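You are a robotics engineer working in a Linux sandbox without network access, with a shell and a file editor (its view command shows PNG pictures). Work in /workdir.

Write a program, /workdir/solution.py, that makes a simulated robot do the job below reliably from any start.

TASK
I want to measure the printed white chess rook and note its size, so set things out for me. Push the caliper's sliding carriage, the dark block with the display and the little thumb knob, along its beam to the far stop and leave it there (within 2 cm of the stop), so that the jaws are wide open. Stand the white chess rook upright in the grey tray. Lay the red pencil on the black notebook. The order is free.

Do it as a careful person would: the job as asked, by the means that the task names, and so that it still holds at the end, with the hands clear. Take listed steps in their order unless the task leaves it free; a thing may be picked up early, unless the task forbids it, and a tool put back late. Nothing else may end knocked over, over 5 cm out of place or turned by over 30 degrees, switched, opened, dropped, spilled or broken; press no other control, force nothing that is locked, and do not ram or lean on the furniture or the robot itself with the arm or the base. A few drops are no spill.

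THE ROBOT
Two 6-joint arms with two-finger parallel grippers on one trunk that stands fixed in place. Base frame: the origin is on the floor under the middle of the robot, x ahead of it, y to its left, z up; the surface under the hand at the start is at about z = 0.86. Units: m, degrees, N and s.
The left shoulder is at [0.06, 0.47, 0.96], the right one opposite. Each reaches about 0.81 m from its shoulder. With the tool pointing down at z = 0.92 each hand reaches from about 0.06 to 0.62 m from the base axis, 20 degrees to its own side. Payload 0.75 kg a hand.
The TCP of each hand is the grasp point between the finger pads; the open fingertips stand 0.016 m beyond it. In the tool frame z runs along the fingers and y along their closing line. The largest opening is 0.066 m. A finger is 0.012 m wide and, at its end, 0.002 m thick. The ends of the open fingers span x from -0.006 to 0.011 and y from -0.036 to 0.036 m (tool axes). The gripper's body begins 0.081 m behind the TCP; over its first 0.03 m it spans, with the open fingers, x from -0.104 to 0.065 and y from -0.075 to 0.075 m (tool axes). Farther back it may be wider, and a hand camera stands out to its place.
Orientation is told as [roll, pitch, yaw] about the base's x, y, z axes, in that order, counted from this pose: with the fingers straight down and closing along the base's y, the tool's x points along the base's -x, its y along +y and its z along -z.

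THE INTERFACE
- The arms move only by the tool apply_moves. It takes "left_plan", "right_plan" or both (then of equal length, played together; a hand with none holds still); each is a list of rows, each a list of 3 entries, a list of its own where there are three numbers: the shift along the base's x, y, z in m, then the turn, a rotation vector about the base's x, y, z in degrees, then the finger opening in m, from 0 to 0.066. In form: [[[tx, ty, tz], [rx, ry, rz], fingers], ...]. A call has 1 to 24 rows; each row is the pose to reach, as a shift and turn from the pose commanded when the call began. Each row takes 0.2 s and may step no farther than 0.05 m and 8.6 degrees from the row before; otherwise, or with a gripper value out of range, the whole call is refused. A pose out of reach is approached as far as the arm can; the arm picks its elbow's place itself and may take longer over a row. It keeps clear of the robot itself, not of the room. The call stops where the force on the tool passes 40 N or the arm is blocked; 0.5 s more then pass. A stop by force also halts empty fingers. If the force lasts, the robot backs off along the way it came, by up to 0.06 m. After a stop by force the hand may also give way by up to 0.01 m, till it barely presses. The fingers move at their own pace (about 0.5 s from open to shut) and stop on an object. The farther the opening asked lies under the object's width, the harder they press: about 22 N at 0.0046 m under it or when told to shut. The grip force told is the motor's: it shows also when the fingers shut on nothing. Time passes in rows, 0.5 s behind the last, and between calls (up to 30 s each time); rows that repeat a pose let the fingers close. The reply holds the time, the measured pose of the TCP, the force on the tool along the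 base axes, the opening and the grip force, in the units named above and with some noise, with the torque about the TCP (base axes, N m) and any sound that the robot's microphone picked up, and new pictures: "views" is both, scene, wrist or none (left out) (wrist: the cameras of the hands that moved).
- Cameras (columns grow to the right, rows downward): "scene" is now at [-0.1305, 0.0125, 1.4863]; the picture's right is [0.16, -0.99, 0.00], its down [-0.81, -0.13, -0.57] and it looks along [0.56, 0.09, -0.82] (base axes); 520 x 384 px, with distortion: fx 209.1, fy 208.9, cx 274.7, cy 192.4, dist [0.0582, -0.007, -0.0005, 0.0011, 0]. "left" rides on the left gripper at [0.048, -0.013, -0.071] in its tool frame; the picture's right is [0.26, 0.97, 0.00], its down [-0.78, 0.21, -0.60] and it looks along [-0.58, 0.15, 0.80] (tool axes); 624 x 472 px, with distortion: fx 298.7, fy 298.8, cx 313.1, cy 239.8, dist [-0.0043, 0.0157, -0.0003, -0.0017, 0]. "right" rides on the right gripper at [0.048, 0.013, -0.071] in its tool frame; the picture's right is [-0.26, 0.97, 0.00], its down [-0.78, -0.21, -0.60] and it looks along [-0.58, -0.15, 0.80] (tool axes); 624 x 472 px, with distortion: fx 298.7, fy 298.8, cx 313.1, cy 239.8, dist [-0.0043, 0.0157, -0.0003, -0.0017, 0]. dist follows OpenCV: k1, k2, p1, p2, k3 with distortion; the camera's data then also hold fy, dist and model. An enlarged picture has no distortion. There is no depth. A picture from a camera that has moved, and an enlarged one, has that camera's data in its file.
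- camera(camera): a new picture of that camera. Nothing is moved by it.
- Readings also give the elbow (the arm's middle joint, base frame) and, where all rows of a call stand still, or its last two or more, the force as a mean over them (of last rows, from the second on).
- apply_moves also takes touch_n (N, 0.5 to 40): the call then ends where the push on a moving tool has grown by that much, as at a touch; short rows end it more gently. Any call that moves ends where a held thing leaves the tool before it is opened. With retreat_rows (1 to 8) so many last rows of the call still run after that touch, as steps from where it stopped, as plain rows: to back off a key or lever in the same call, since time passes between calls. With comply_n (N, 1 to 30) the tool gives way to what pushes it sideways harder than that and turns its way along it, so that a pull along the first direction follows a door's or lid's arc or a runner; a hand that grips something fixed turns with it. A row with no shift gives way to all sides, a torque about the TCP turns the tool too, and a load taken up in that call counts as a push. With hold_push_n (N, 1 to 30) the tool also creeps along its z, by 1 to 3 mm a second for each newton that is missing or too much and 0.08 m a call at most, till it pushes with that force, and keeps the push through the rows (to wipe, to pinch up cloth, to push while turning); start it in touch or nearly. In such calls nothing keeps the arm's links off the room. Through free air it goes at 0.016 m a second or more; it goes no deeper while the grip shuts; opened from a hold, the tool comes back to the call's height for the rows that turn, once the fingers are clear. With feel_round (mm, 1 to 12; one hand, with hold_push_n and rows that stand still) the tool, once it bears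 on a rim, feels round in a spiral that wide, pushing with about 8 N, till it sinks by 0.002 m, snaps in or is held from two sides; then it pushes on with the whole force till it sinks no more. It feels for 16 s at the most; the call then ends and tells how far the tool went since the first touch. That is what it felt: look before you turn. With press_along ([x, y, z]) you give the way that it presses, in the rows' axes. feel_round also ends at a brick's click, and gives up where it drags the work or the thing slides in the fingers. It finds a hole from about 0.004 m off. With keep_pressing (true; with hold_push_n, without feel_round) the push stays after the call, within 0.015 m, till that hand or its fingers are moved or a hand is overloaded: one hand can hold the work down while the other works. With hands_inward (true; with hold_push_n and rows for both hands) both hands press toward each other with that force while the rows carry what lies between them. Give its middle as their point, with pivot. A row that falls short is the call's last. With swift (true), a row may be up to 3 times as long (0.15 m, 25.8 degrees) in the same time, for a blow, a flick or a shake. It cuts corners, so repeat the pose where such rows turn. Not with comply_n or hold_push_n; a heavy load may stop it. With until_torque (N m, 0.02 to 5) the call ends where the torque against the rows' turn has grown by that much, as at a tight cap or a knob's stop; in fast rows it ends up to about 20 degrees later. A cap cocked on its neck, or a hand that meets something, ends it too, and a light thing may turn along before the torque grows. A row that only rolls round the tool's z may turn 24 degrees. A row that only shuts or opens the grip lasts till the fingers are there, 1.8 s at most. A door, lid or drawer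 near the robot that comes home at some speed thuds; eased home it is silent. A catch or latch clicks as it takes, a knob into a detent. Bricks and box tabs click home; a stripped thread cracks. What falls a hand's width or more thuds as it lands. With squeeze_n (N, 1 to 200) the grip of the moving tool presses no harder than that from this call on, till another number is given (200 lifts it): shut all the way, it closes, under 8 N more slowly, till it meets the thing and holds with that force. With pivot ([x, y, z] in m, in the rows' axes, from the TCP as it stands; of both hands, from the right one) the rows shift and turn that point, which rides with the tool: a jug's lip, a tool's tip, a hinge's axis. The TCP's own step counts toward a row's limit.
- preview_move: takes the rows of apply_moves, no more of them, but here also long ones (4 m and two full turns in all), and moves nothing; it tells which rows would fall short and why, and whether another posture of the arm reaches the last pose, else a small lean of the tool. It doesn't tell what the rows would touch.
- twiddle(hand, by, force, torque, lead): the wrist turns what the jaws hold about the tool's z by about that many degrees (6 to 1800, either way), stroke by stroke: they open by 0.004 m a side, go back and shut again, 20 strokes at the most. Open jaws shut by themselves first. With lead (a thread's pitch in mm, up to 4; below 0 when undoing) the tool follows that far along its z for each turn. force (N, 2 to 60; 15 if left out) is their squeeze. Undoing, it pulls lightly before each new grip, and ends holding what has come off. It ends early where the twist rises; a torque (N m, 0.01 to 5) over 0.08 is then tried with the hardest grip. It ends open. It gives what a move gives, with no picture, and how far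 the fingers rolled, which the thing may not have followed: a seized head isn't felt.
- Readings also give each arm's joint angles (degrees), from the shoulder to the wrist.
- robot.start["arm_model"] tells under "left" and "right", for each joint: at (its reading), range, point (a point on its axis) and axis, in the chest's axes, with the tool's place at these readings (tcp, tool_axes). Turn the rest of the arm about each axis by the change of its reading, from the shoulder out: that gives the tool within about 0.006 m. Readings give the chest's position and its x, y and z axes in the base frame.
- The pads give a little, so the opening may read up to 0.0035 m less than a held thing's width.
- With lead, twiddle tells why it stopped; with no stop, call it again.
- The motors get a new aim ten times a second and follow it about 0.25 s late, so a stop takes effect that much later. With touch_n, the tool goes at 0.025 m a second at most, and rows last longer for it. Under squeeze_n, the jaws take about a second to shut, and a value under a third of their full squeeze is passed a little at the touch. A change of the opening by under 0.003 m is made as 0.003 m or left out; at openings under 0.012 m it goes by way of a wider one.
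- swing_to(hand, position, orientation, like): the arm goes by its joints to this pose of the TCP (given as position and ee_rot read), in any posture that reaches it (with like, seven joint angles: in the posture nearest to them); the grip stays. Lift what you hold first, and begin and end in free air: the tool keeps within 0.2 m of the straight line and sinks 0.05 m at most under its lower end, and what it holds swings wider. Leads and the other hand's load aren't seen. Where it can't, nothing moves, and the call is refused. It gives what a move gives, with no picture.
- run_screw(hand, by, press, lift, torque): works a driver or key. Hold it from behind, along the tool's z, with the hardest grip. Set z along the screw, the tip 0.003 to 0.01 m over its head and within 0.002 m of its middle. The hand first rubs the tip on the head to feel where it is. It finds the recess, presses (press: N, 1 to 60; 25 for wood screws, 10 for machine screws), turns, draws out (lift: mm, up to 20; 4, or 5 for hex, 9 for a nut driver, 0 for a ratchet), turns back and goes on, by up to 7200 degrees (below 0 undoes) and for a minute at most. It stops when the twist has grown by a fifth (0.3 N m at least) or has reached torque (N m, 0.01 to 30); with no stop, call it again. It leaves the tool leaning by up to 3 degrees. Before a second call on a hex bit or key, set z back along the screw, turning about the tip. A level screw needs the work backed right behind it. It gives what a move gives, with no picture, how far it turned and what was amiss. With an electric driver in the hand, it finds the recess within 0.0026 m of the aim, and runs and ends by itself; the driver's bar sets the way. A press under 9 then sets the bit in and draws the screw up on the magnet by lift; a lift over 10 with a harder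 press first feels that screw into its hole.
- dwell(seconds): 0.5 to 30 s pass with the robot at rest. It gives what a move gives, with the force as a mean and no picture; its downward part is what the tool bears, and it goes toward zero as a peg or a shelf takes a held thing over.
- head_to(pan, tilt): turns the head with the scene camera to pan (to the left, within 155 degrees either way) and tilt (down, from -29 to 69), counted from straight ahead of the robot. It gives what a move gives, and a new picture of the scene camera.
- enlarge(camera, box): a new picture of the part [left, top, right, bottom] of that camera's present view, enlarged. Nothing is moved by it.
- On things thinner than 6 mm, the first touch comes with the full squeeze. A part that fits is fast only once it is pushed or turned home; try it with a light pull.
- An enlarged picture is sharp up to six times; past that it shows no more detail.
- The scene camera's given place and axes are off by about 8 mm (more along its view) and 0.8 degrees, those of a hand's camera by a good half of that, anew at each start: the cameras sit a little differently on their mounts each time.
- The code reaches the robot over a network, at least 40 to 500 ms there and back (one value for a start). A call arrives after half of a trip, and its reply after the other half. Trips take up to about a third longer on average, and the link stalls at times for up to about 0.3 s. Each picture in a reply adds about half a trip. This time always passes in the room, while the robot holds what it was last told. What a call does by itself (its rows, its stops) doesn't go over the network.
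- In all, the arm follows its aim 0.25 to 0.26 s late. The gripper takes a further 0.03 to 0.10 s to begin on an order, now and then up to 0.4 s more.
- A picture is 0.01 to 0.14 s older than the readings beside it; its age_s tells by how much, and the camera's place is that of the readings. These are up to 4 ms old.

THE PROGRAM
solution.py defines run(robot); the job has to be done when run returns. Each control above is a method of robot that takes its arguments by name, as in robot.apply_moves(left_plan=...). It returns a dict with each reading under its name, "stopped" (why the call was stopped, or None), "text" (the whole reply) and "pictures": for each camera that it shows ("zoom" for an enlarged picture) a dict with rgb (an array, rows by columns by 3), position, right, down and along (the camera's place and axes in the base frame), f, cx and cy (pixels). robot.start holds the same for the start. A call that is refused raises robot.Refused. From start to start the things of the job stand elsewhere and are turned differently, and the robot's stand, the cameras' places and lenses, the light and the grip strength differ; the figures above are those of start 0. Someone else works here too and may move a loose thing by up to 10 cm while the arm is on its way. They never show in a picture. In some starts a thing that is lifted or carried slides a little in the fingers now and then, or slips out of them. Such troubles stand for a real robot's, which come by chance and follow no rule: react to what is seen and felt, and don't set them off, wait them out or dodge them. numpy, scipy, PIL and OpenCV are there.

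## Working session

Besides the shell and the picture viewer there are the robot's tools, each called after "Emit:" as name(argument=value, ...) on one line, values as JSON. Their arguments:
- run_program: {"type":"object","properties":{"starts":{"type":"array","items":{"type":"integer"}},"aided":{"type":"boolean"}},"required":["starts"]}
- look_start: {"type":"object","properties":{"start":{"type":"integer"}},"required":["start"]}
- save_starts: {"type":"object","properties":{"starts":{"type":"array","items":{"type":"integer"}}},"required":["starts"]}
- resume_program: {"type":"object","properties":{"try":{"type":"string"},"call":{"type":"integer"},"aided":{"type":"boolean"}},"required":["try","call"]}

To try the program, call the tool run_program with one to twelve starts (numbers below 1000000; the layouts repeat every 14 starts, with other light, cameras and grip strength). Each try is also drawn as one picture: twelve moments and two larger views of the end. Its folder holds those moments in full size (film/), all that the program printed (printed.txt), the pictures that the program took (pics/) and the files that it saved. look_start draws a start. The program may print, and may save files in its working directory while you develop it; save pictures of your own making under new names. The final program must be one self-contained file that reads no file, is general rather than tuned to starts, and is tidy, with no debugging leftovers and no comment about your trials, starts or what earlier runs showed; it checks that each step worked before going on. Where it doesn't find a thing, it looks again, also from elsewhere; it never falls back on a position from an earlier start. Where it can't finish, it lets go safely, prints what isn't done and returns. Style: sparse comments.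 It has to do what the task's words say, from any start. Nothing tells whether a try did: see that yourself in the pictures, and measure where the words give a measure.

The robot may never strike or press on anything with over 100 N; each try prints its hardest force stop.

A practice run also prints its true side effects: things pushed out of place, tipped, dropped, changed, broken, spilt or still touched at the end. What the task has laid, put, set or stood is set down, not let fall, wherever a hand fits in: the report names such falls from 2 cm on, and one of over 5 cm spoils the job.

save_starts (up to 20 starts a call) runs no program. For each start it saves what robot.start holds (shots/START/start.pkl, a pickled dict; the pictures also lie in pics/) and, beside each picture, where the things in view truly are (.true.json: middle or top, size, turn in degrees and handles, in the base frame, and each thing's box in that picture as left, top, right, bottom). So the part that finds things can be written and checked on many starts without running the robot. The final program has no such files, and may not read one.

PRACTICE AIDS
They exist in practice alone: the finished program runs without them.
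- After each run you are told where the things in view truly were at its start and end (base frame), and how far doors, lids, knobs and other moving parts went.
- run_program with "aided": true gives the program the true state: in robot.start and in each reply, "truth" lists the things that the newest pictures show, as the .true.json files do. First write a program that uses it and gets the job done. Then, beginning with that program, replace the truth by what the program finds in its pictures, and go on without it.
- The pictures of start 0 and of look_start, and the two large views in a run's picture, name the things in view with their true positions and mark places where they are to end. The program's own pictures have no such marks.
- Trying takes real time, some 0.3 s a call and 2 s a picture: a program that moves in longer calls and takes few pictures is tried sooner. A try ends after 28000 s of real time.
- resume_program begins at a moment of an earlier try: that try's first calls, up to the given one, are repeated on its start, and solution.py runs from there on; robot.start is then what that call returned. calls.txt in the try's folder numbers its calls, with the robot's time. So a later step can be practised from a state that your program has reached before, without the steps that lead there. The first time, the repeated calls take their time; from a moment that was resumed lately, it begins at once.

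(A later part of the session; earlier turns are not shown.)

```bash
cd /workdir && cat src/a_core.py src/c_shapes.py src/e_fit.py
```

```text
"""Opens the caliper, stands the white rook in the grey tray, lays the red pencil on the notebook."""
import itertools
from functools import lru_cache, partial

import cv2
import numpy as np
from scipy import ndimage, optimize
from scipy.spatial.transform import Rotation

TABLE = 0.86
UP = np.array([0.0, 0.0, 1.0])
TOOL_DOWN = np.diag([-1.0, 1.0, -1.0])
TIP = 0.016  # fingertips beyond the TCP
PAD = np.array([0.003, 0.0, 0.001])  # middle of the finger pads, in the tool frame
LENS = np.array([0.048, 0.0, -0.071])
WIDE, ROOK_OPENING, SIDE_OPENING, PENCIL_OPENING, PUSH_OPENING = 0.066, 0.052, 0.044, 0.03, 0.008
SHOULDER = {"left": np.array([0.06, 0.47, 0.96]), "right": np.array([0.06, -0.47, 0.96])}
UPPER_ARM, FOREARM, HAND, REACH = 0.306, 0.300, 0.200, 0.77
PARK = {"left": np.array([0.20, 0.60, 1.15, 0, 0, 0]), "right": np.array([0.20, -0.60, 1.15, 0, 0, 0])}


class Trouble(Exception):
    """A step did not work; the job is looked at afresh."""


# ---------------------------------------------------------------- geometry
# A pose is [x, y, z, roll, pitch, yaw] of the TCP, in m and degrees; a place is (position, rotation matrix).

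def wrap(angle, period=360.0):
    return (angle + period / 2) % period - period / 2


def heading(angle):
    return np.array([np.cos(np.radians(angle)), np.sin(np.radians(angle)), 0.0])


def bearing(v):
    return np.degrees(np.arctan2(v[1], v[0]))


def unit(v):
    return v / np.maximum(np.linalg.norm(v, axis=-1, keepdims=True), 1e-12)


def euler(angles):
    return Rotation.from_euler("xyz", angles, degrees=True).as_matrix()


def axes(pose):
    return euler(pose[3:]) @ TOOL_DOWN


def shifted(pose, d):
    return np.r_[pose[:3] + d, pose[3:]]


def backed(pose, distance):
    return shifted(pose, -distance * axes(pose)[:, 2])


def upright(xy, yaw, z=TABLE):
    return np.r_[xy[:2], z], euler([0, 0, yaw])


def stands(place):
    return place[1][2, 2] > 0.9


def yaw_of(place):
    return bearing(place[1][:, 0])


def world(place, points):
    return place[0] + np.asarray(points) @ place[1].T


def local(place, points):
    return (points - place[0]) @ place[1]


def compose(frame, place):
    return world(frame, place[0]), frame[1] @ place[1]


def relative(frame, place):
    return local(frame, place[0]), frame[1].T @ place[1]


def posture(side, pose):
    """Shoulder-to-wrist distance, wrist bend, forearm roll and hand roll for a pose."""
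    tool = axes(pose)
    w = pose[:3] - HAND * tool[:, 2] - SHOULDER[side]
    span = np.linalg.norm(w)
    out = unit(w * [1, 1, 0])
    cos = (span ** 2 + FOREARM ** 2 - UPPER_ARM ** 2) / (2 * span * FOREARM)
    slope = np.arcsin(w[2] / span) - np.arccos(min(cos, 1.0))
    forearm = np.cos(slope) * out + np.sin(slope) * UP
    level, hinge = np.cross(UP, out), unit(np.cross(forearm, tool[:, 2]))
    bend = np.arccos(np.clip(forearm @ tool[:, 2], -1, 1))
    twist = np.arctan2(np.cross(level, hinge) @ forearm, level @ hinge)
    roll = np.arctan2(np.cross(hinge, tool[:, 1]) @ tool[:, 2], hinge @ tool[:, 1])
    return (span, *np.degrees([bend, twist, roll]))


def strain(side, pose):
    """0 for an easy pose, rising toward the arm's limits, infinite beyond them."""
    span, bend, twist, roll = posture(side, pose)
    if not 0.22 < span < 0.598 or not 12 < bend < 116 or abs(twist) > 120 or abs(roll) > 160:
        return np.inf
    return ((max(0, span - 0.565) / 0.025) ** 2 + (max(0, 28 - bend, bend - 104) / 12) ** 2
            + (twist / 90) ** 2 + (roll / 200) ** 2)


def unwound(side, pose):
    """The same pose with its yaw counted the way that the wrist reaches it."""
    near = bearing(pose[:3] - SHOULDER[side]) - posture(side, pose)[3]
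    return np.r_[pose[:5], near + wrap(pose[5] - near)]


def way(side, start, end, speed):
    """Poses 0.2 s apart on a straight way, eased at both ends; the hand's lean changes by the shortest turn."""
    ends = [unwound(side, pose) for pose in (start, end)]
    a, b = (np.r_[p[:3], Rotation.from_matrix(euler(p[3:]) @ euler([0, 0, -p[5]])).as_rotvec(degrees=True), p[5]] for p in ends)
    rows = max(np.linalg.norm((b - a)[:3]) / (0.2 * speed), (np.linalg.norm((b - a)[3:6]) + abs(b[6] - a[6])) / 6.5)
    t = np.linspace(0, 1, int(1.25 * rows) + 2)[1:, None]
    p = a + (t - 0.25 * np.sin(2 * np.pi * t) / (2 * np.pi)) * (b - a)
    turns = Rotation.from_rotvec(p[:, 3:6], degrees=True) * Rotation.from_euler("z", p[:, 6:], degrees=True)
    return list(np.c_[p[:, :3], turns.as_euler("xyz", degrees=True)])


# ---------------------------------------------------------------- cameras

class View:
    """A picture with its camera."""

    def __init__(self, picture):
        self.rgb = np.ascontiguousarray(picture["rgb"], np.uint8)
        self.origin = np.array(picture["position"], float)
        u, _, vt = np.linalg.svd(np.array([picture[k] for k in ("right", "down", "along")], float).T)
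        self.axes = u @ vt
        self.f = np.array([picture["f"], picture.get("fy") or picture["f"]], float)
        self.centre = np.array([picture["cx"], picture["cy"]], float)
        dist = picture.get("dist")
        self.dist = np.zeros(5) if dist is None else np.array(dist, float)
        self.size = np.array(self.rgb.shape[1::-1])

    def project(self, points):
        c = (np.asarray(points, float) - self.origin) @ self.axes
        depth = np.maximum(c[..., 2], 1e-3)
        x, y = np.clip(c[..., 0] / depth, -2, 2), np.clip(c[..., 1] / depth, -2, 2)
        k1, k2, p1, p2, k3 = self.dist
        r2 = x * x + y * y
        radial = 1 + r2 * (k1 + r2 * (k2 + r2 * k3))
        u = x * radial + 2 * p1 * x * y + p2 * (r2 + 2 * x * x)
        v = y * radial + p1 * (r2 + 2 * y * y) + 2 * p2 * x * y
        return np.stack([u, v], -1) * self.f + self.centre

    def ray(self, pixels):
        pixels = np.asarray(pixels, float)
        flat = cv2.undistortPoints(((pixels - self.centre) / self.f).reshape(-1, 1, 2), np.eye(3), self.dist)
        flat = flat.reshape(pixels.shape)
        return unit(np.concatenate([flat, np.ones_like(flat[..., :1])], -1) @ self.axes.T)

    def at_height(self, pixels, z):
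        d = self.ray(pixels)
        return self.origin + d * ((z - self.origin[2]) / np.minimum(d[..., 2:], -1e-3))

    def contains(self, pixels, margin=1):
        return ((pixels >= margin) & (pixels <= self.size - 1 - margin)).all(-1)


# ---------------------------------------------------------------- shapes
# Each shape has its origin under its middle.

def stroke(corners, step, closed=False):
    """Points and tangents along a polyline, as rows of six."""
    corners = np.array(corners, float)
    rows = []
    for a, b in zip(corners, np.roll(corners, -1, 0) if closed else corners[1:]):
        n = max(1, round(np.linalg.norm(b - a) / step))
        rows += [np.r_[a + (b - a) * (i + 0.5) / n, unit(b - a)] for i in range(n)]
    return np.array(rows)


def rectangle(x0, x1, y0, y1, z, step):
    return stroke([(x0, y0, z), (x1, y0, z), (x1, y1, z), (x0, y1, z)], step, closed=True)


def circle(radius, z, count):
    a = np.linspace(0, 2 * np.pi, count, endpoint=False)
    return np.c_[radius * np.cos(a), radius * np.sin(a), np.full(count, z), -np.sin(a), np.cos(a), np.zeros(count)]


def in_box(p, x0, x1, y0, y1, z0, z1, skin=0.0004):
    return ((p > np.array([x0, y0, z0]) + skin) & (p < np.array([x1, y1, z1]) - skin)).all(-1)


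class Shape:
    extent = 0.06
    creases = np.zeros((0, 6))

    def solid(self, p):
        return np.zeros(p.shape[:-1], bool)

    def limbs(self, eye):
        """Lines that show only where they are the silhouette."""
        return np.zeros((0, 6))

    def hidden(self, lines, eye, way=1):
        steps = way * np.r_[0.001, np.arange(0.002, self.extent, 0.002)][:, None, None]
        return self.solid(lines[:, :3] + steps * unit(eye - lines[:, :3])).any(0)

    def outline(self, view, place):
        """The lines that this camera would see, in the shape's own frame."""
        eye = (view.origin - place[0]) @ place[1]
        limbs = self.limbs(eye)
        lines = np.vstack([self.creases, limbs[~self.hidden(limbs, eye, -1)]])
        return lines[~self.hidden(lines, eye)]

    def cover(self, view, place):
        """The pixels that the shape may hide."""
        (a, b), mask = self.half + 0.003, np.zeros(view.rgb.shape[:2], np.uint8)
        box = itertools.product(np.linspace(-a, a, 12), (-b, b), (0, self.height))
        pixels = view.project(world(place, list(box)))
        return cv2.fillConvexPoly(mask, cv2.convexHull(pixels.astype(np.int32)), 1) > 0


class Rook(Shape):
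    profile = np.array([(0, 0.017), (0.0052, 0.0171), (0.0079, 0.0164), (0.0114, 0.0121), (0.0364, 0.009),
                        (0.0397, 0.0131), (0.048, 0.0131)])
    merlon = (0.0064, 0.0125, -0.0027, 0.0027, 0.048, 0.054)
    half, height, head, waist = np.array([0.017, 0.017]), 0.054, np.array([0, 0, 0.044]), np.array([0, 0, 0.026])
    flat, propped = 95.3, (64, 127)  # its tilt when it lies, and when it leans on the tray's wall

    def __init__(self, merlons=True):
        self.turns = [euler([0, 0, a]) for a in range(0, 360, 72)] if merlons else []
        top = rectangle(*self.merlon[:4], self.height, 0.003)
        self.creases = np.vstack([self.creases] + [np.c_[top[:, :3] @ t.T, top[:, 3:] @ t.T] for t in self.turns])

    def width(self, point):
        return 2 * np.interp(point[2] - 0.004, *self.profile.T)

    def rest(self, turn):
        """How high its origin is over what it rests on, turned like this."""
        z, r = np.vstack([self.profile, (self.height, self.merlon[1])]).T
        return (r * np.hypot(*turn[:2, 2]) - z * turn[2, 2]).max()

    def tilted(self, xy, yaw, tilt):
        """Its place on the bench with its waist over xy and its head tilted toward yaw."""
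        turn = euler([0, tilt, yaw])
        return np.r_[(xy[:2] - (turn @ self.waist)[:2]), TABLE + self.rest(turn)], turn

    def solid(self, p):
        radius = np.interp(p[..., 2], *self.profile.T, left=0, right=0)
        inside = np.hypot(p[..., 0], p[..., 1]) < radius - 0.0004
        for turn in self.turns:
            inside |= in_box(p @ turn, *self.merlon)
        return inside

    def limbs(self, eye):
        lines = [circle(r, z, 40) for z, r in self.profile[[0, -2] if self.turns else [0, -2, -1]]]
        far, toward = np.hypot(eye[0], eye[1]), np.arctan2(eye[1], eye[0])
        for z in np.arange(0.001, 0.048, 0.0012):
            r = np.interp(z, *self.profile.T)
            slope = (np.interp(z + 0.0005, *self.profile.T) - np.interp(z - 0.0005, *self.profile.T)) / 0.001
            cos = (r + slope * (eye[2] - z)) / max(far, 1e-6)
            if abs(cos) < 1:
                for a in (toward + np.arccos(cos), toward - np.arccos(cos)):
                    out = np.array([np.cos(a), np.sin(a), 0])
                    across = np.cross(unit(out - slope * UP), unit(eye - r * out - z * UP))
                    lines.append([np.r_[r * out + z * UP, across]])
        return np.vstack(lines)


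class Tray(Shape):
    extent = 0.15
    half, wall, floor, height = np.array([0.060, 0.045]), 0.003, 0.004, 0.028

    def __init__(self):
        (a, b), w = self.half, self.wall
        self.creases = np.vstack([self.sides(a, b, self.height), self.sides(a - w, b - w, self.height),
                                  self.sides(a, b, 0.001), self.sides(a - w, b - w, self.floor)[::2]])

    @staticmethod
    def sides(a, b, z):
        lines = rectangle(-a, a, -b, b, z, 0.005)
        return lines[(np.abs(lines[:, :2]) < [a - 0.005, b - 0.005]).any(1)]

    def solid(self, p):
        (a, b), w = self.half, self.wall
        return in_box(p, -a, a, -b, b, 0, self.height) & ~in_box(p, w - a, a - w, w - b, b - w, self.floor, 1, -0.0004)

    def gap(self, p):
        """How far points are from its walls."""
        beside = np.abs((np.abs(p[..., :2]) - self.half + self.wall / 2).max(-1)) - self.wall / 2
        return np.maximum(beside, p[..., 2] - self.height)

    def screen(self, view, place, xy):
        """The pixels in which the near walls hide a thing at xy, if that is inside the tray."""
        mask = np.zeros(view.rgb.shape[:2], np.uint8)
        corners, eye = self.half * np.array([(1, 1), (-1, 1), (-1, -1), (1, -1)]), local(place, view.origin)[:2]
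        if (np.abs(local(place, np.r_[xy[:2], TABLE])[:2]) < self.half).all():
            for a, b in zip(corners, np.roll(corners, 1, 0)):
                if (eye - a) @ (a + b) > 0:
                    wall = world(place, [(*a, 0), (*a, self.height + 0.002), (*b, self.height + 0.002), (*b, 0)])
                    cv2.fillConvexPoly(mask, view.project(wall).astype(np.int32), 1)
        return mask > 0


class Pencil(Shape):
    half, height, paint = np.array([0.086, 0.004]), 0.008, np.array([0.069, 0.004])


class Notebook(Shape):
    extent = 0.02
    half, height = np.array([0.105, 0.075]), 0.0125

    def __init__(self):
        a, b = self.half
        self.creases = rectangle(-a, a, -b, b, self.height, 0.006)


class Caliper(Shape):
    """Origin under the middle of the beam, x toward the far stop, jaws toward -y."""
    extent = 0.03
    half, travel, height = np.array([0.105, 0.012]), 0.12, 0.0145

    def __init__(self, slid):
        self.slid, c, z = slid, slid - 0.065, 0.004
        self.top = np.array([c, 0, self.height])
        self.block = (c - 0.0245, c + 0.0245, -0.012, 0.012, 0.0, self.height)
        jaw = [(c - 0.026, -0.013, z), (c - 0.026, -0.048, z), (c - 0.016, -0.048, z), (c - 0.016, -0.013, z)]
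        beam = [(c + 0.025, -0.008, z), (0.104, -0.008, z), (0.104, 0.008, z), (c + 0.025, 0.008, z)]
        head = [(c - 0.025, 0.008, z), (-0.105, 0.008, z), (-0.105, -0.048, z), (-0.091, -0.048, z),
                (-0.091, -0.008, z), (c - 0.025, -0.008, z)]
        self.creases = np.vstack([rectangle(*self.block[:4], self.height, 0.003),
                                  rectangle(c - 0.017, c + 0.012, -0.0058, 0.0058, self.height, 0.002),
                                  stroke(jaw, 0.004), stroke(beam, 0.004), stroke(head, 0.0035)])

    def solid(self, p):
        return in_box(p, *self.block)


class Fingers(Shape):
    """The fingertips' outline in the tool frame."""
    extent = 0.002
    corners = np.array([(0.016, 0.0114, -0.014), (0.0087, 0.001, TIP), (-0.0006, 0.0003, TIP), (-0.0094, 0.0021, -0.019)])

    def __init__(self, opening):
        self.opening = opening
        self.creases = np.vstack([stroke(self.finger(self.corners, side), 0.001) for side in (-1, 1)])

    def finger(self, points, side):
        return (np.array(points) + [0, self.opening / 2, 0]) * [1, side, 1]

    def cover(self, view, place):
        """The pixels that the fingers hide."""
        rim = np.vstack([(0.02, 0.08, -0.028), (0.02, 0.016, -0.028), self.corners, (-0.021, 0.003, -0.064),
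                         (0.0, 0.06, -0.07)])
        mask = np.zeros(view.rgb.shape[:2], np.uint8)
        for side in (-1, 1):
            pixels = view.project(world(place, self.finger(rim, side)))
            cv2.fillPoly(mask, [np.round(pixels).astype(np.int32)], 1)
        return cv2.dilate(mask, np.ones((9, 9), np.uint8)) > 0


ROOK, PLAIN_ROOK, TRAY, PENCIL, NOTEBOOK = Rook(), Rook(merlons=False), Tray(), Pencil(), Notebook()


# ---------------------------------------------------------------- fitting shapes to pictures

class Edges:
    """Oriented colour edges of a view; `blind` marks pixels that tell nothing."""
    BINS = 12

    def __init__(self, view, blind=None, unseen=0.12):
        self.view, self.unseen = view, unseen
        self.blind = np.zeros(view.rgb.shape[:2], bool) if blind is None else blind
        r, g, b = np.moveaxis(view.rgb.astype(np.float32), -1, 0)
        self.colour = np.dstack([(r + g + b) / 3, 0.9 * (r - b), 0.9 * (r - g)])
        self.level = cv2.GaussianBlur(self.colour[..., 0], (0, 0), 5) + 30
        self.fine = self.tensor(1.0)
        self.cache = {}

    def tensor(self, sigma):
        smooth = cv2.GaussianBlur(self.colour, (0, 0), sigma)
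        gx, gy = (cv2.Sobel(smooth, cv2.CV_32F, *d) / (8 * self.level[..., None]) for d in ((1, 0), (0, 1)))
        return np.dstack([(gx * gx).sum(-1), (gx * gy).sum(-1), (gy * gy).sum(-1)])

    @staticmethod
    def response(tensor, normals, floor):
        """How strongly an edge runs across the normal: its energy, and a score from 0 to 1."""
        nx, ny = normals[..., 0], normals[..., 1]
        across = tensor[..., 0] * nx * nx + 2 * tensor[..., 1] * nx * ny + tensor[..., 2] * ny * ny
        total = tensor[..., 0] + tensor[..., 2]
        return across, np.maximum(4 * across - 3 * total, 0) / (total + floor ** 2)

    def oriented(self, sigma):
        if sigma not in self.cache:
            tensor = self.tensor(sigma)
            maps = [self.response(tensor, heading(180 * k / self.BINS).astype(np.float32), 0.028 / sigma)[1]
                    for k in range(self.BINS)]
            self.cache[sigma] = np.pad(np.where(self.blind, np.float32(0.25), maps), ((0, 0), (1, 1), (1, 1)),
                                       constant_values=0.25)
        return self.cache[sigma]

    @classmethod
    def bins(cls, normals):
        return np.round(np.arctan2(normals[..., 1], normals[..., 0]) / np.pi * cls.BINS).astype(int) % cls.BINS

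    def trace(self, lines, place):
        points = world(place, lines[:, :3])
        pixels = self.view.project(points)
        way = unit(self.view.project(points + 0.0005 * lines[:, 3:] @ place[1].T) - pixels)
        return pixels, np.c_[-way[:, 1], way[:, 0]]

    def usable(self, pixels):
        u, v = np.clip(np.round(pixels), 0, self.view.size - 1).astype(int).T
        return self.view.contains(pixels, 3) & ~self.blind[v, u]

    def profiles(self, pixels, normals, offsets):
        at = (pixels[:, None] + offsets[:, None] * normals[:, None]).astype(np.float32)
        tensor = cv2.remap(self.fine, at[..., 0], at[..., 1], cv2.INTER_LINEAR)
        return self.response(tensor, normals[:, None], 0.02)

    def score(self, shape, place):
        """The share of the outline that lies on edges, discounted where little of it is in sight."""
        lines = shape.outline(self.view, place)
        pixels, normals = self.trace(lines, place)
        ok = self.usable(pixels)
        if ok.sum() < 12:
            return 0.0
        weights = 1 - (unit(lines[:, :3] - local(place, self.view.origin)) * lines[:, 3:]).sum(1) ** 2
        hits = self.profiles(pixels[ok], normals[ok], np.zeros(1))[1][:, 0]
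        return float(hits @ weights[ok] / (weights @ np.where(ok, 1, self.unseen)))

    def refine(self, shape, place, spread, reaches=(6, 4, 3, 2, 2)):
        """Draws the outline onto the nearest edges; spread is the leeway in x, y, z and about them."""
        pivot = place[1] @ shape.outline(self.view, place)[:, :3].mean(0)

        def moved(x):
            turn = Rotation.from_rotvec(x[3:] * spread[3:], degrees=True).as_matrix()
            return place[0] + x[:3] * spread[:3] + pivot - turn @ pivot, turn @ place[1]

        x = np.zeros(6)
        for reach in reaches:
            lines = shape.outline(self.view, moved(x))
            pixels, normals = self.trace(lines, moved(x))
            ok = self.usable(pixels)
            if ok.sum() < 12:
                break
            lines, pixels, normals = lines[ok], pixels[ok], normals[ok]
            offsets = np.arange(-reach, reach + 0.01, 0.25)
            energy, hits = self.profiles(pixels, normals, offsets)
            best = np.argmax(np.abs(energy) ** 0.3 * hits * np.exp(-0.5 * (offsets / reach) ** 2), 1)
            gaps, trust = offsets[best], hits[np.arange(len(best)), best]
            slopes = np.array([((self.trace(lines, moved(x + d))[0] - pixels) * normals).sum(1) / 0.01
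                               for d in 0.01 * np.eye(6)]).T
            step = np.zeros(6)
            for _ in range(5):
                weights = 0.2 * trust / (1 + ((gaps - slopes @ step) / (0.35 * reach)) ** 2)
                step = np.linalg.solve(slopes.T * weights @ slopes + np.eye(6), slopes.T * weights @ gaps - x)
            x = x + step
        return moved(x)

    def locate(self, shape, guesses, radius, spread, sigma=2.0, keep=4, level=None):
        """Slides each guess up to `radius` metres over the picture; gives the best (score, place) near that level."""
        view, maps, spread = self.view, self.oriented(sigma), np.array(spread, float)
        found = []
        for place in guesses:
            lines = shape.outline(view, place)
            if len(lines) < 12:
                continue
            middle = world(place, lines[:, :3].mean(0))
            distance = np.linalg.norm(middle - view.origin)
            pixels, normals = self.trace(lines, place)
            n = int(radius * view.f[0] / distance / sigma) + 1
            shifts = np.arange(-n, n + 1) * sigma
            u, v = (np.clip(np.round(pixels[:, k, None] + shifts + 1), 0, view.size[k] + 1).astype(int) for k in (0, 1))
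            votes = maps[self.bins(normals)[:, None, None], v[:, :, None], u[:, None, :]].mean(0)
            row, column = np.unravel_index(votes.argmax(), votes.shape)
            pixel = view.project(middle) + shifts[[column, row]]
            position = place[0] + view.origin + distance * view.ray(pixel) - middle
            doubt = 0.0 if level is None else ((position[2] - level) / 0.08) ** 2
            found.append((votes.max() - doubt, (position, place[1])))
        found.sort(key=lambda f: -f[0])
        reaches = sigma * np.array([3, 2, 1.5, 1.2, 1.0])
        places = [self.refine(shape, place, spread, reaches) for _, place in found[:keep]]
        return max(((self.score(shape, p), p) for p in places), key=lambda f: f[0], default=(0.0, guesses[0]))
```

```bash
cd /workdir && cat src/g_find.py
```

```text
# ---------------------------------------------------------------- finding things

def mosaic(pictures):
    """One view from several enlargements by the same camera."""
    f = max(p["f"] for p in pictures)
    centres = np.array([[p["cx"], p["cy"]] for p in pictures])
    scales = np.array([[f / p["f"]] for p in pictures])
    centre = (centres * scales).max(0)
    size = (centre + (np.array([p["rgb"].shape[1::-1] for p in pictures]) - centres) * scales).max(0).astype(int)
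    rgb = np.zeros((size[1], size[0], 3), np.uint8)
    for p, k, shift in zip(pictures, scales[:, 0], centre - centres * scales):
        cv2.warpAffine(np.ascontiguousarray(p["rgb"], np.uint8), np.c_[k * np.eye(2), shift], rgb.shape[1::-1], rgb,
                       cv2.INTER_LINEAR, cv2.BORDER_TRANSPARENT)
    return View(dict(pictures[0], rgb=rgb, f=f, fy=f, cx=centre[0], cy=centre[1]))


def ramp(value, low, high):
    return np.clip((value - low) / (high - low), 0, 1).astype(np.float32)


class Colours:
    """How grey, white and red each pixel is, judged against the wood in the same picture."""

    def __init__(self, view):
        r, g, b = np.moveaxis(np.log(cv2.GaussianBlur(view.rgb.astype(np.float32), (0, 0), 0.7) + 12), -1, 0)
        light, warm, tint = (r + g + b) / 3, r - b, 0.6 * r - g + 0.4 * b
        wood = (warm > 0.2) & (warm < 0.8) & (np.abs(tint) < 0.12) & (light > 4.3)
        usual = [np.median(h[wood]) for h in (light, warm, tint)] if wood.mean() > 0.02 else (5.2, 0.45, 0.0)
        light, warm, tint = light - usual[0], warm - usual[1], tint - usual[2]
        self.grey = ramp(warm, -0.14, -0.28) * ramp(warm, -0.85, -0.65) * ramp(np.abs(tint), 0.22, 0.12)
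        self.white = self.grey * ramp(light, -0.2, 0.1)
        self.red = ramp(tint, 0.07, 0.22) * ramp(r - b, -0.1, 0.1) * ramp(g - b, 0.55, 0.35)
        self.foreign = (np.abs(warm - 0.03) > 0.18) | (np.abs(tint) > 0.1)


class Grid:
    """Cells on the bench, onto which pictures are drawn as if seen from above."""

    def __init__(self, low, high, cell):
        self.low, self.cell = np.array(low[:2], float), cell
        self.xy = np.stack(np.meshgrid(*(np.arange(low[k], high[k], cell) for k in (0, 1)), indexing="ij"), -1)

    def draw(self, view, image, z, unknown=np.nan):
        at = view.project(np.dstack([self.xy, np.full(self.xy.shape[:2], z)])).astype(np.float32)
        return cv2.remap(image.astype(np.float32), at[..., 0], at[..., 1], cv2.INTER_LINEAR, borderValue=unknown)

    def value(self, layer, points):
        cells = np.moveaxis((points[..., :2] - self.low) / self.cell, -1, 0)
        return ndimage.map_coordinates(layer, cells, order=1, mode="nearest")

    @staticmethod
    def within(offsets, yaw, half):
        return (np.abs(offsets @ euler([0, 0, yaw])[:2, :2]) <= half).all(-1)

    def offsets(self, half):
        n = int(np.hypot(*half) / self.cell) + 2
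        return np.stack(np.meshgrid(*[np.arange(-n, n + 1) * self.cell] * 2, indexing="ij"), -1)

    @staticmethod
    def mean(layer, window):
        return cv2.filter2D(layer, -1, (window / window.sum()).astype(np.float32))

    def peaks(self, scores, yaws, apart, count):
        """The best (score, xy, yaw) within the arms' reach in layers of scores, one layer a yaw."""
        best, turn, found = np.max(scores, 0), np.argmax(scores, 0), []
        best[np.all([np.linalg.norm(self.xy - at[:2], axis=-1) > REACH for at in SHOULDER.values()], 0)] = -1
        for _ in range(count):
            at = np.unravel_index(best.argmax(), best.shape)
            found.append((float(best[at]), self.xy[at], yaws[turn[at]]))
            best[self.within(self.xy - self.xy[at], yaws[turn[at]], apart)] = -1
        return found

    def bars(self, evidence, half, gap, rim, step, count):
        """The rectangles that best stand out from their surroundings, as (score, xy, yaw)."""
        offsets, yaws, scores = self.offsets(half + gap + rim), np.arange(0, 180, step), []
        for yaw in yaws:
            outer = self.within(offsets, yaw, half + gap + rim) & ~self.within(offsets, yaw, half + gap)
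            scores.append(self.mean(evidence, self.within(offsets, yaw, half)) - self.mean(evidence, outer))
        return self.peaks(scores, yaws, np.maximum(half, 0.02), count)


def find_pencil(edges, grid, z):
    """The straight red bar of the pencil's size, which may bear a white gleam, as (score, place)."""
    colours = Colours(edges.view)
    red, white = (grid.draw(edges.view, np.where(edges.blind, np.nan, c), z + PENCIL.height / 2)
                  for c in (colours.red, colours.white))
    paint = np.maximum(red, 0.7 * white * (ndimage.maximum_filter(np.nan_to_num(red), int(0.03 / grid.cell)) > 0.4))
    score, xy, yaw = grid.bars(np.nan_to_num(paint, nan=0.15), PENCIL.paint, 0.0, 0.009, 3, 1)[0]
    weight = np.nan_to_num(paint) * grid.within(grid.xy - xy, yaw, PENCIL.paint + [0, 0.005])
    if weight.sum() * grid.cell ** 2 < 1e-4:
        return 0.0, upright(xy, yaw, z)
    points, weight = grid.xy[weight > 0], weight[weight > 0]
    mean = np.average(points, 0, weight)
    way = np.linalg.eigh(np.cov(points.T, aweights=weight))[1][:, 1]
    return score, upright(mean + way * ((xy - mean) @ way), bearing(way), z)


def centre_pencil(edges, place):
    """The place shifted along the pencil to fit the end of its paint that is nearer the camera, if in sight."""
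    way = np.sign(local(place, edges.view.origin)[0])
    along = way * np.arange(PENCIL.paint[0] - 0.045, PENCIL.paint[0] + 0.04, 0.001)
    pixels = edges.view.project(world(place, [(x, y, PENCIL.height / 2) for x in along for y in (-0.003, 0, 0.003)]))
    u, v = np.clip(np.round(pixels), 0, edges.view.size - 1).astype(int).T
    red = np.where(edges.usable(pixels), Colours(edges.view).red[v, u], np.nan).reshape(-1, 3).max(1)
    drops = np.nan_to_num([red[k - 16:k].mean() - red[k:k + 6].mean() for k in range(16, len(red) - 6)])
    note("end", round(drops.max(), 2), round(along[16 + drops.argmax()] - way * PENCIL.paint[0], 3))
    if drops.max() < 0.4:
        return None
    return world(place, [along[16 + drops.argmax()] - way * PENCIL.paint[0], 0, 0]), place[1]


def find_caliper(edges, places, slides, radius, spread, sigma):
    """Fits the beam and the carriage's position on it, as (score, place, caliper)."""
    fits = [(*edges.locate(c, places, radius, spread, sigma, keep=1), c) for c in map(Caliper, slides)]
    _, place, caliper = max(fits, key=lambda f: f[0])
    for step in (0.002, 0.0007):
        options = [Caliper(s) for s in np.clip(caliper.slid + step * np.arange(-5, 6), 0, Caliper.travel)]
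        places = [[(place[0] - k * (c.slid - caliper.slid) * place[1][:, 0], place[1]) for k in (0, 1)] for c in options]
        place, caliper = max(((p, c) for c, pair in zip(options, places) for p in pair),
                             key=lambda f: edges.score(f[1], f[0]))
        place = edges.refine(caliper, place, np.array(spread), (3, 2, 2))
    return edges.score(caliper, place), place, caliper


def find_held_rook(edges, hand, held):
    """Where the rook now sits in the tool frame; it may have slid or swung about the pads."""
    place, guesses = compose(hand, held), []
    head = world(place, ROOK.head)
    for swing in np.arange(-25, 26, 5):
        turn = Rotation.from_rotvec(swing * hand[1][:, 1], degrees=True).as_matrix()
        guesses += varied((head + turn @ (place[0] - head), turn @ place[1]), edges.view.origin, (-0.006, 0, 0.006), [0])
    score, found = edges.locate(PLAIN_ROOK, guesses, 0.015, [0.005, 0.005, 0.005, 4, 4, 0], 4.0)
    note("held", round(score, 2), ((found[0] - place[0]) * 1000).round(), round(np.degrees(np.arccos(found[1][2, 2]))))
    return relative(hand, found) if score > 0.45 else held


def varied(place, eye, depths, turns):
    """Guesses round a place: nearer and farther from the eye, and turned about the vertical."""
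    return [(place[0] + d * unit(place[0] - eye), euler([0, 0, t]) @ place[1]) for d in depths for t in turns]


class Survey:
    """What the pictures show of the bench; things that they don't show are None."""
    LOW, HIGH = (0.13, -0.46), (0.78, 0.68)
    LEEWAY = [0.015, 0.015, 0.015, 1, 1, 8]

    def __init__(self, edges, zoom):
        self.grid = Grid(self.LOW, self.HIGH, 0.003)
        self.notebook = self.tray = self.caliper = self.slid = self.pencil = self.rook = None
        self.search(edges, zoom)
        self.skyline = self.find_heights()

    @property
    def complete(self):
        return all((self.notebook, self.tray, self.caliper, self.pencil, self.rook))

    def search(self, edges, zoom):
        """Looks in this view for what is still missing."""
        self.edges, self.view, self.colours = edges, edges.view, Colours(edges.view)
        self.notebook = self.notebook or self.find_box(NOTEBOOK)
        self.tray = self.tray or self.find_box(TRAY)
        if not self.caliper:
            self.caliper, self.slid = self.find_caliper()
        self.pencil = self.pencil or self.find_pencil()
        self.rook = self.rook or self.find_rook(zoom) or self.find_fallen_rook(zoom)

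    def onto(self, place, z):
        return self.view.at_height(self.view.project(place[0]), z), place[1]

    def grounded(self, place, height=0.0):
        """The place moved along the line of sight till it is this high over what the thing rests on."""
        for below, half, z in ((self.notebook, NOTEBOOK.half, NOTEBOOK.height), (self.tray, TRAY.half, TRAY.floor)):
            raised = self.onto(place, TABLE + z + height)
            if below and (np.abs(local(below, raised[0])[:2]) < half).all():
                return raised
        return self.onto(place, TABLE + height)

    def rims(self, shape, count):
        """The grey rectangles of the shape's size with the clearest four edges, as (score, xy, yaw)."""
        grid, z, yaws = self.grid, TABLE + shape.height, np.arange(0, 180, 5)
        points = np.dstack([grid.xy, np.full(grid.xy.shape[:2], z)])
        pixels, maps, lines = self.view.project(points), self.edges.oriented(1.5), {}
        u, v = np.moveaxis(np.clip(np.round(pixels + 1), 0, self.view.size + 1).astype(int), -1, 0)
        for yaw in yaws:
            way = self.view.project(points + 0.001 * heading(yaw)) - pixels
            lines[yaw] = maps[Edges.bins(np.stack([-way[..., 1], way[..., 0]], -1)), v, u]
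        grey, offsets, scores = grid.draw(self.view, self.colours.grey, z, 0.0), grid.offsets(shape.half), []
        for yaw in yaws:
            score = 0.1 + grid.mean(grey, grid.within(offsets, yaw, shape.half))
            for turn in range(4):
                length, distance = np.roll(shape.half, turn)
                side = grid.within(offsets - distance * heading(yaw + 90 * turn + 90)[:2], yaw + 90 * turn, (length, 0.002))
                score = score * (0.1 + grid.mean(lines[(yaw + 90 * turn) % 180], side))
            scores.append(score)
        return grid.peaks(scores, yaws, (0.02, 0.02), count)

    def find_box(self, shape):
        for rim, xy, yaw in self.rims(shape, 6):
            guesses = varied(upright(xy, yaw), self.view.origin, (-0.03, 0, 0.03), [0, 3, -3])
            score, place = self.edges.locate(shape, guesses, 0.012, self.LEEWAY, 1.5, keep=3)
            note(type(shape).__name__[0], round(rim, 2), round(score, 2))
            if score > 0.62 and score + 0.7 * rim > 0.96:
                return self.onto(place, TABLE)
        return None

    def find_caliper(self):
        grey = self.grid.draw(self.view, np.where(self.edges.blind, 0.4, self.colours.grey), TABLE + 0.004, 0.4)
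        fits = [(fill, *find_caliper(self.edges, [upright(xy, yaw + turn + d) for turn in (0, 180) for d in (-3, 0, 3)],
                                     np.linspace(0, Caliper.travel, 9), 0.03, self.LEEWAY, 1.5))
                for fill, xy, yaw in self.grid.bars(grey, np.array([0.1, 0.009]), 0.004, 0.012, 5, 3)]
        note("Caliper", [(round(f[0], 2), round(f[1], 2)) for f in fits[:3]])
        fill, score, place, caliper = max(fits, key=lambda f: f[0] + 2 * f[1])
        return (self.onto(place, TABLE), caliper.slid) if score > 0.6 and score + fill > 1.4 else (None, None)

    def find_pencil(self):
        score, pencil = find_pencil(self.edges, Grid(self.LOW, self.HIGH, 0.002), TABLE)
        note("Pencil", round(score, 2))
        return self.grounded(pencil) if score > 0.56 else None

    def white_spots(self, height):
        white = self.grid.draw(self.view, self.colours.white * ~self.edges.blind, TABLE + height, 0.0)
        white = ndimage.gaussian_filter(white, 2.0)
        return self.grid.xy[(white == ndimage.maximum_filter(white, 9)) & (white > 0.1)]

    def find_rook(self, zoom):
        fits = [self.edges.locate(ROOK, [upright(xy, a) for a in range(0, 72, 12)], 0.015, self.LEEWAY, 1.0, keep=1)
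                for xy in self.white_spots(0.05)]
        for _, place in sorted(fits, key=lambda f: -f[0])[:4]:
            close = zoom(place[0] + 0.025 * UP)
            score, place = close.locate(ROOK, varied(place, close.view.origin, [0], range(0, 72, 8)), 0.01, self.LEEWAY)
            note("Rook", round(_, 2), round(score, 2))
            if score > 0.6:
                return self.grounded(place)
        return None

    def find_fallen_rook(self, zoom):
        white = self.grid.draw(self.view, self.colours.white * ~self.edges.blind, TABLE + 0.024, 0.0)
        fits = []
        for fill, xy, _ in self.grid.bars(white, np.array([0.024, 0.007]), 0.011, 0.009, 15, 5):
            close = zoom(np.r_[xy, TABLE + 0.02])
            tilts = [ROOK.flat, 180]
            if self.tray:
                close.blind |= TRAY.screen(close.view, self.tray, xy)
                tilts += ROOK.propped if TRAY.gap(local(self.tray, np.r_[xy, TABLE])) < 0.04 else ()
            for tilt in tilts:
                guesses = [ROOK.tilted(xy, yaw, tilt) for yaw in (range(0, 360, 10) if tilt < 180 else [180])]
                leeway = self.LEEWAY[:3] + [5, 5, 8] if tilt in ROOK.propped else self.LEEWAY
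                score, place = close.locate(PLAIN_ROOK, guesses, 0.025, leeway, 3.0, 6)
                note("Fallen", tilt, round(fill, 2), round(score, 2), xy.round(3))
                fits.append((score + 0.3 * fill - 0.04 * (tilt != ROOK.flat), place))
        score, place = max(fits, key=lambda f: f[0])
        return self.grounded(place, ROOK.rest(place[1])) if score > 0.84 else None

    def find_heights(self):
        """How tall something may be at each cell, for all that this view tells."""
        foreign = ndimage.binary_fill_holes(ndimage.binary_closing(self.colours.foreign, iterations=2))
        layers = [self.grid.draw(self.view, foreign, TABLE + z, 0.0) > 0.5 for z in np.arange(0.004, 0.1, 0.004)]
        off_bench = np.cumprod(layers[0] | (self.grid.draw(self.view, self.edges.blind, TABLE, 1.0) > 0), 0)
        return 0.004 * np.cumprod(layers, 0).sum(0) * (1 - off_bench)

    def relief(self, but_rook=False):
        """The heights, with those of the known things put right."""
        heights = self.skyline.copy()

        def fill(place, half, height, centre=(0, 0, 0)):
            if place:
                heights[self.grid.within(self.grid.xy - world(place, centre)[:2], yaw_of(place), half)] = height

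        if self.rook and stands(self.rook):
            fill(self.rook, ROOK.half + 0.006, 0.0)
        else:
            fill(self.rook, (0.036, 0.025), 0.0, (0, 0, 0.027))
        fill(self.notebook, NOTEBOOK.half + 0.015, NOTEBOOK.height)
        fill(self.caliper, Caliper.half + 0.006, Caliper.height)
        fill(self.tray, TRAY.half + 0.012, 0.0)
        fill(self.tray, TRAY.half + 0.003, TRAY.height)
        fill(self.tray, TRAY.half - 0.006, TRAY.floor)
        if not but_rook:
            fill(self.rook, ROOK.half + 0.006, ROOK.height, (0, 0, 0.027))
        return heights
```

```bash
cd /workdir && cat src/m_arm.py src/n_plan.py
```

```text
# ---------------------------------------------------------------- arms

class Link:
    """The robot, with its latest readings."""

    def __init__(self, robot):
        self.robot, self.state = robot, robot.start

    def call(self, name, **arguments):
        try:
            reply = getattr(self.robot, name)(**arguments)
        except self.robot.Refused as refusal:
            raise Trouble(f"{name} was refused: {refusal}") from None
        if "left_position" in reply:
            self.state = reply
        return reply


class Arm:
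    LEEWAY = [0.012, 0.012, 0.012, 3, 3, 8]

    def __init__(self, link, side):
        self.link, self.side = link, side
        self.opening, self.load = WIDE, None
        self.lens, self.lens_score = LENS + [0, -0.013 if side == "left" else 0.013, 0], 0.55
        self.look()

    def read(self, name):
        return self.link.state[f"{self.side}_{name}"]

    @property
    def pose(self):
        return np.r_[self.read("position"), self.read("ee_rot")]

    @property
    def frame(self):
        return self.pose[:3], axes(self.pose)

    def calibrate(self, view):
        """Finds from the open fingertips where the camera really sits on the hand."""
        if self.read("grip_width") > WIDE - 0.003 and self.lens_score < 0.88:
            guesses = varied(self.frame, view.origin, np.arange(-0.012, 0.0121, 0.002), [0])
            score, place = Edges(view).locate(Fingers(self.read("grip_width")), guesses, 0.012, [0.005] * 3 + [0] * 3)
            if score > self.lens_score:
                self.lens, self.lens_score = local(place, view.origin), score

    def look(self, held=None, unseen=0.12):
        """The hand camera's edges, less the fingers and the held (shape, place in the tool frame)."""
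        view = View(self.link.call("camera", camera=self.side)["pictures"][self.side])
        self.calibrate(view)
        view.origin = world(self.frame, self.lens)
        blind = Fingers(self.read("grip_width")).cover(view, self.frame)
        if held:
            blind |= held[0].cover(view, compose(self.frame, held[1]))
        return Edges(view, blind, unseen)

    def spot(self, shape, place, radius, turns=(-3, 0, 3), held=None):
        """Looks for the shape within `radius` of where it is expected, as (score, place)."""
        small = shape.half[0] < 0.03
        edges, level = self.look(held, 0.6 if small else 0.12), place[0][2]
        eye, sigma = edges.view.origin, 2.0 if small else 3.0
        guesses = varied(place, eye, np.linspace(-0.5, 0.5, 7 if radius > 0.025 else 3) * radius, turns)
        first = edges.locate(shape, guesses, radius, self.LEEWAY, sigma, 6, level)
        second = edges.locate(shape, varied(first[1], eye, (-0.006, 0, 0.006), (-2, 0, 2)), 0.005, self.LEEWAY)
        score, found = max(first, second, key=lambda f: f[0])
        note("spot", type(shape).__name__, round(score, 2), ((found[0] - place[0]) * 1000).round())
        return score * (abs(found[0][2] - level) < 0.04), found

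    def levelled(self, place):
        """The place without the part of its error that comes from the hand's unread tilt."""
        turn = Rotation.align_vectors([UP], [place[1][:, 2]])[0].as_matrix()
        return self.pose[:3] + turn @ (place[0] - self.pose[:3]), turn @ place[1]

    def play(self, start, poses, **options):
        rows = [[[float(v) for v in p[:3] - start[:3]],
                 [float(v) for v in Rotation.from_matrix(axes(p) @ axes(start).T).as_rotvec(degrees=True)],
                 float(self.opening)] for p in poses]
        reply = self.link.call("apply_moves", **{f"{self.side}_plan": rows}, **options)
        if self.load and not self.holds(self.load):
            self.load = None
            raise Trouble(f"the {self.side} hand has lost its hold")
        if reply["stopped"]:
            raise Trouble(f"the {self.side} arm was stopped: {reply['stopped']}")

    def move(self, *targets, speed=0.18):
        """Straight lines through the targets, each eased at both ends."""
        path = [self.pose]
        for target in targets:
            path += way(self.side, path[-1], target, speed)
        path.append(path[-1])
        for i in range(0, len(path) - 1, 24):
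            self.play(path[i], path[i + 1:i + 25])

    def settle(self, target, tolerance=0.002, speed=0.08, tries=6):
        """Moves to the target and takes up what the joints' friction leaves over."""
        for _ in range(tries):
            off = target - self.pose
            if np.linalg.norm(off[:3]) < tolerance and np.abs(wrap(off[3:])).max() < 1.2 + 200 * tolerance:
                break
            self.move(target, speed=speed)
            short = self.pose[2] - target[2]
            if short > max(0.005, -off[2] - 0.002) and self.read("ft_force")[2] > 11:
                raise Trouble("something is in the way under the hand")

    def fingers(self, opening):
        self.opening, self.load = opening, None
        self.play(self.pose, [self.pose] * 4)

    def grip(self, width):
        """Shuts the fingers and tells whether they hold a thing of this width; if so, each move checks that."""
        wide = self.opening
        self.fingers(0.0)
        note("grip", self.read("grip_width"), self.read("grip_force"))
        if self.holds(width):
            self.load = width
        else:
            self.fingers(wide)
        return self.load is not None

    def ease(self):
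        """Takes the push off; the joints' friction keeps the hand where it is."""
        self.play(self.pose, [shifted(self.pose, 0.005 * UP)])

    def rise(self, height):
        self.settle(shifted(self.pose, height * UP), 0.006)

    def press(self, force, shift=(0, 0, 0), rows=6):
        """Pushes down with this force, which stays on, while moving by `shift`."""
        here = self.pose
        self.play(here, [shifted(here, np.array(shift) * (k + 1) / rows) for k in range(rows)],
                  hold_push_n=force, press_along=[0, 0, -1], keep_pressing=True)

    def touch_down(self, expected, leeway):
        """Sinks gently till the hand bears on something within `leeway` of the expected height."""
        force = 3
        for _ in range(12):
            before = self.pose[2]
            self.press(force)
            note("touch", force, round((self.pose[2] - expected) * 1000, 1), self.read("ft_force")[2])
            if self.pose[2] < expected - leeway:
                raise Trouble("nothing bears the hand where it should")
            if before - self.pose[2] < 0.0012:
                if self.pose[2] < expected + leeway:
                    return
                force += 2
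                if force > 7:
                    break
        raise Trouble("something is in the way under the hand")

    def holds(self, width):
        return abs(self.read("grip_width") - width) < 0.002 + 0.3 * width

    def let_go(self):
        """Lowers whatever is still in the fingers till it bears on something, and opens them."""
        if self.opening == 0 and self.read("grip_width") > 0.003:
            for _ in range(20):
                before = self.pose[2]
                self.press(5)
                if before - self.pose[2] < 0.0012:
                    break
            self.ease()
            self.fingers(min(WIDE, self.read("grip_width") + 0.02))

    def park(self):
        self.let_go()
        here, park = self.pose, PARK[self.side]
        if here[2] < TABLE + 0.15:
            out = shifted(backed(here, 0.035), 0.025 * UP)
            inward = unit((SHOULDER[self.side] - here[:3]) * [1, 1, 0]) * 0.04 * (posture(self.side, out)[0] > 0.54)
            self.move(shifted(here, 0.015 * UP), out, shifted(out, inward + max(0.02, TABLE + 0.14 - out[2]) * UP), speed=0.1)
        if np.linalg.norm(here[:3] - park[:3]) > 0.03:
            self.opening = WIDE
            self.move(park)


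# ---------------------------------------------------------------- choosing poses

def facing(angles, point, distance, sight):
    """The pose with these angles whose camera has the point at this distance along `sight` (tool axes)."""
    pose = np.r_[point, angles]
    return shifted(pose, -axes(pose) @ (LENS + distance * unit(np.array(sight))))


def lookout(side, point, distance, like):
    """An easy pose well over the bench, turned about as `like`, that has the point in view."""
    options = []
    for pitch, turn, more in itertools.product(range(-50, 1, 5), range(-180, 180, 15), np.arange(0, 0.1, 0.015)):
        pose = facing((0, pitch, like[5] + turn), point, distance + more, (-0.36, 0, 1))
        if pose[2] > TABLE + 0.1:
            options.append((strain(side, pose) + ((pitch - np.clip(like[4], -35, 0)) / 30) ** 2 + (turn / 90) ** 2
                            + (more / 0.06) ** 2, pose))
    return cheapest(options, "a look")[1]


def cheapest(options, purpose):
    best = min(options, key=lambda option: option[0], default=(np.inf,))
    if not np.isfinite(best[0]):
        raise Trouble(f"no pose in reach for {purpose}")
    return best


@lru_cache
def gripper_points(opening):
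    """Points on the hand's outside, and in the space that the shutting fingers sweep, in the tool frame."""
    sections = np.array([(TIP, -0.003, 0.009, 0.003), (-0.014, -0.01, 0.016, 0.012), (-0.03, -0.014, 0.02, 0.02),
                         (-0.045, -0.018, 0.023, 0.04), (-0.07, -0.024, 0.028, 0.04)])
    fingers, swept = [], []
    for z in np.arange(TIP, -0.07, -0.008):
        back, front, thick = (np.interp(-z, -sections[:, 0], sections[:, k]) for k in (1, 2, 3))
        fingers += [(x, side * (opening / 2 + t * thick), z) for x in (back, front) for t in (0, 0.5, 1) for side in (-1, 1)]
        swept += itertools.product(np.linspace(back, front, 5), np.linspace(-1, 1, 15) * (opening / 2 + 0.002), [z])
    body = itertools.product(np.linspace(-0.104, 0.065, 12), np.linspace(-0.075, 0.075, 11), (-0.081, -0.11))
    camera = itertools.product((0.035, 0.05, 0.065), (-0.03, -0.015, 0, 0.015, 0.03), (-0.064, -0.075))
    return np.array([*fingers, *body, *camera]), np.array(swept)


class Room:
    """The free space over the bench, and the (hand, pose) pairs that have been tried in it."""

    def __init__(self, survey, tried, but_rook=False):
        self.grid, self.tray, self.tried = survey.grid, survey.tray, tried
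        self.heights = ndimage.maximum_filter(survey.relief(but_rook), 5)

    def cost(self, side, pose, opening):
        """How hard the pose and the way up from it are for the arm, and how near the hand comes to things."""
        effort = max(strain(side, pose), strain(side, shifted(pose, 0.055 * UP)))
        if not np.isfinite(effort):
            return effort
        hand, (outside, swept) = (pose[:3], axes(pose)), gripper_points(opening)
        if self.tray and np.linalg.norm(pose[:3] - self.tray[0]) < 0.14:
            gap = TRAY.gap(local(self.tray, world(hand, swept))).min()
            effort += (max(0, 0.008 - gap) / 0.003) ** 2 if gap > 0.001 else np.inf
        repeats = sum(arm == side and np.linalg.norm(old[:3] - pose[:3]) < 0.025 and np.abs(wrap(old - pose)[3:]).max() < 16
                      for arm, old in self.tried)
        p = world(hand, outside)
        margin = np.minimum(0.015, 0.25 * (TIP - outside[:, 2]))
        lack = TABLE + self.grid.value(self.heights, p) + margin - p[:, 2]
        return effort + 0.7 * repeats + (max(0, lack.max()) / 0.018) ** 2

    def tallest(self, poses, half):
        """The greatest height under a rectangle, in tool axes, that is carried through these poses."""
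        points = list(itertools.product(*(np.linspace(-h, h, int(h / 0.005) + 1) for h in half), [0]))
        return max(self.grid.value(self.heights, world((pose[:3], axes(pose)), points)).max() for pose in poses)


def rook_grip(head, pitch, yaw):
    pose = np.r_[head, 0, pitch, yaw]
    return shifted(pose, -axes(pose) @ PAD)


def plan_rook(room, head, goal):
    """The hand, and its poses for taking the rook by the head and for standing it at the goal."""
    options = []
    for side, pitch in itertools.product(SHOULDER, range(0, -51, -5)):
        cost, poses = ((pitch + 20) / 25) ** 2, []
        for at in (head, goal):
            grips = [rook_grip(at, pitch, bearing(at - SHOULDER[side]) + turn) for turn in range(-90, 91, 10)]
            costs = [room.cost(side, grip, ROOK_OPENING) for grip in grips]
            cost += min(costs)
            poses.append(grips[int(np.argmin(costs))])
        options.append((cost, side, *poses))
    return cheapest(options, "moving the rook")[1:]


def side_grip(place, point, pitch, spin, aside=0.0):
    """The pose with the fingertips on this point of the rook; pitch and spin count as if the rook stood."""
    angles = Rotation.from_matrix(place[1] @ euler([0, pitch, spin])).as_euler("xyz", degrees=True)
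    pose = np.r_[world(place, point), angles]
    return shifted(pose, -axes(pose) @ [PAD[0], aside, 0.008])


def plan_righting(room, rook, lift):
    """The hand, its side grip on the fallen rook, and a pose that stands it on a free spot, or lays it handier."""
    free = [np.array([x, y, TABLE]) for x in np.arange(0.29, 0.52, 0.045) for y in np.arange(-0.4, 0.4, 0.06)]
    free = [spot for spot in free if room.tallest([np.r_[spot, 0, 0, 0]], (0.045, 0.045)) < 0.006]
    options = []
    for side in SHOULDER:
        def cost(place, point, pitch, lean=0, aside=0.0):
            pose = side_grip(place, point, pitch, lean + 180 * (pitch > 0), aside)
            return room.cost(side, pose, SIDE_OPENING) + (lean / 25) ** 2 + (aside / 0.01) ** 2

        spots = sorted(free, key=lambda s: np.linalg.norm(s - rook[0]) + 2 * max(0.48, np.linalg.norm(s - SHOULDER[side])))[:9]
        laid = [ROOK.tilted(spot, yaw, ROOK.flat) for spot in spots for yaw in range(0, 360, 20)]
        laid = [(4 + 2 * min(cost(place, ROOK.head, 57), cost(place, ROOK.head, -64)), place) for place in laid]
        for point, sign, slope in itertools.product((ROOK.head, ROOK.waist), (1, -1), (50, 57, 64, 80, 95, 110, 125, 140)):
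            pitch, play = sign * slope, (SIDE_OPENING - ROOK.width(point)) / 2
            take, lean, aside = min((cost(rook, point, pitch, lean, aside), lean, aside)
                                    for lean in range(-40, 41, 10) for aside in np.linspace(-play, play, 5))
            if not np.isfinite(take):
                continue
            ends = [(more, side_grip(place, point, pitch, 180 * (pitch > 0))) for more, place in laid if more < 8]
            slants = (0, 6, 12) if slope < 70 and point is ROOK.head else ()
            for spot, slant, yaw in itertools.product(spots, slants, range(0, 360, 20)):
                ends.append(((slant / 10) ** 2, side_grip(ROOK.tilted(spot, yaw, -slant * sign), point, pitch, 0)))
            options += [(take + more + room.cost(side, end, SIDE_OPENING) + (np.linalg.norm(end[:3] - rook[0]) / 0.25) ** 2,
                         side, (point, pitch, lean + 180 * (pitch > 0), aside), end) for more, end in ends]
    for total, side, grip, end in sorted(options, key=lambda option: option[0])[:200]:
        start, over = (np.r_[pose[:2], rook[0][2] + lift, pose[3:]] for pose in (side_grip(rook, *grip), end))
        if total + max(strain(side, pose) for pose in way(side, start, over, 0.2)) < 30:
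            note("righting", round(total, 1))
            return side, grip, end
    raise Trouble("no hand can take up the fallen rook")


def pencil_grip(place, roll, pitch, flip):
    """The pose with the jaws square to the pencil and the fingertips on what it lies on."""
    closing = euler([roll, pitch, 0])[:, 1]
    pose = np.r_[place[0], roll, pitch, yaw_of(place) + flip + 90 - bearing(closing)]
    pose = shifted(pose, -axes(pose) @ [PAD[0], 0, TIP - 0.004])
    tips = np.array([(x, 0, TIP) for x in (-0.003, 0.009)]) @ axes(pose).T
    pose[2] = place[0][2] - tips[:, 2].min()
    return pose


def plan_pencil(room, pencil, goal):
    """The hand, its lean, its turn on the pencil, and the pencil's turn on the goal."""
    options = []
    for side, roll, pitch in itertools.product(SHOULDER, (0, -7, 7, -14, 14), range(-35, 21, 5)):
        take = min((room.cost(side, pencil_grip(pencil, roll, pitch, flip), PENCIL_OPENING), flip) for flip in (0, 180))
        lay = min((room.cost(side, pencil_grip(goal, roll, pitch, flip + turn), PENCIL_OPENING), flip + turn)
                  for flip in (0, 180) for turn in (-25, 25))
        options.append((take[0] + lay[0] + (roll / 9) ** 2 + (pitch / 22) ** 2, side, (roll, pitch), take[1], lay[1]))
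    return cheapest(options, "moving the pencil")[1:]


def carriage_pose(place, slid, pitch):
    """The pose with the fingertips on the carriage's top."""
    pose = np.r_[world(place, Caliper(slid).top), 0, pitch, yaw_of(place)]
    return shifted(pose, -axes(pose) @ [PAD[0], 0, TIP])


def plan_caliper(room, place):
    options = [(sum(room.cost(side, carriage_pose(place, slid, pitch), PUSH_OPENING) for slid in (0, Caliper.travel))
                + (pitch / 10) ** 2, side, pitch) for side in SHOULDER for pitch in range(-30, 21, 10)]
    return cheapest(options, "the caliper")[1:]
```

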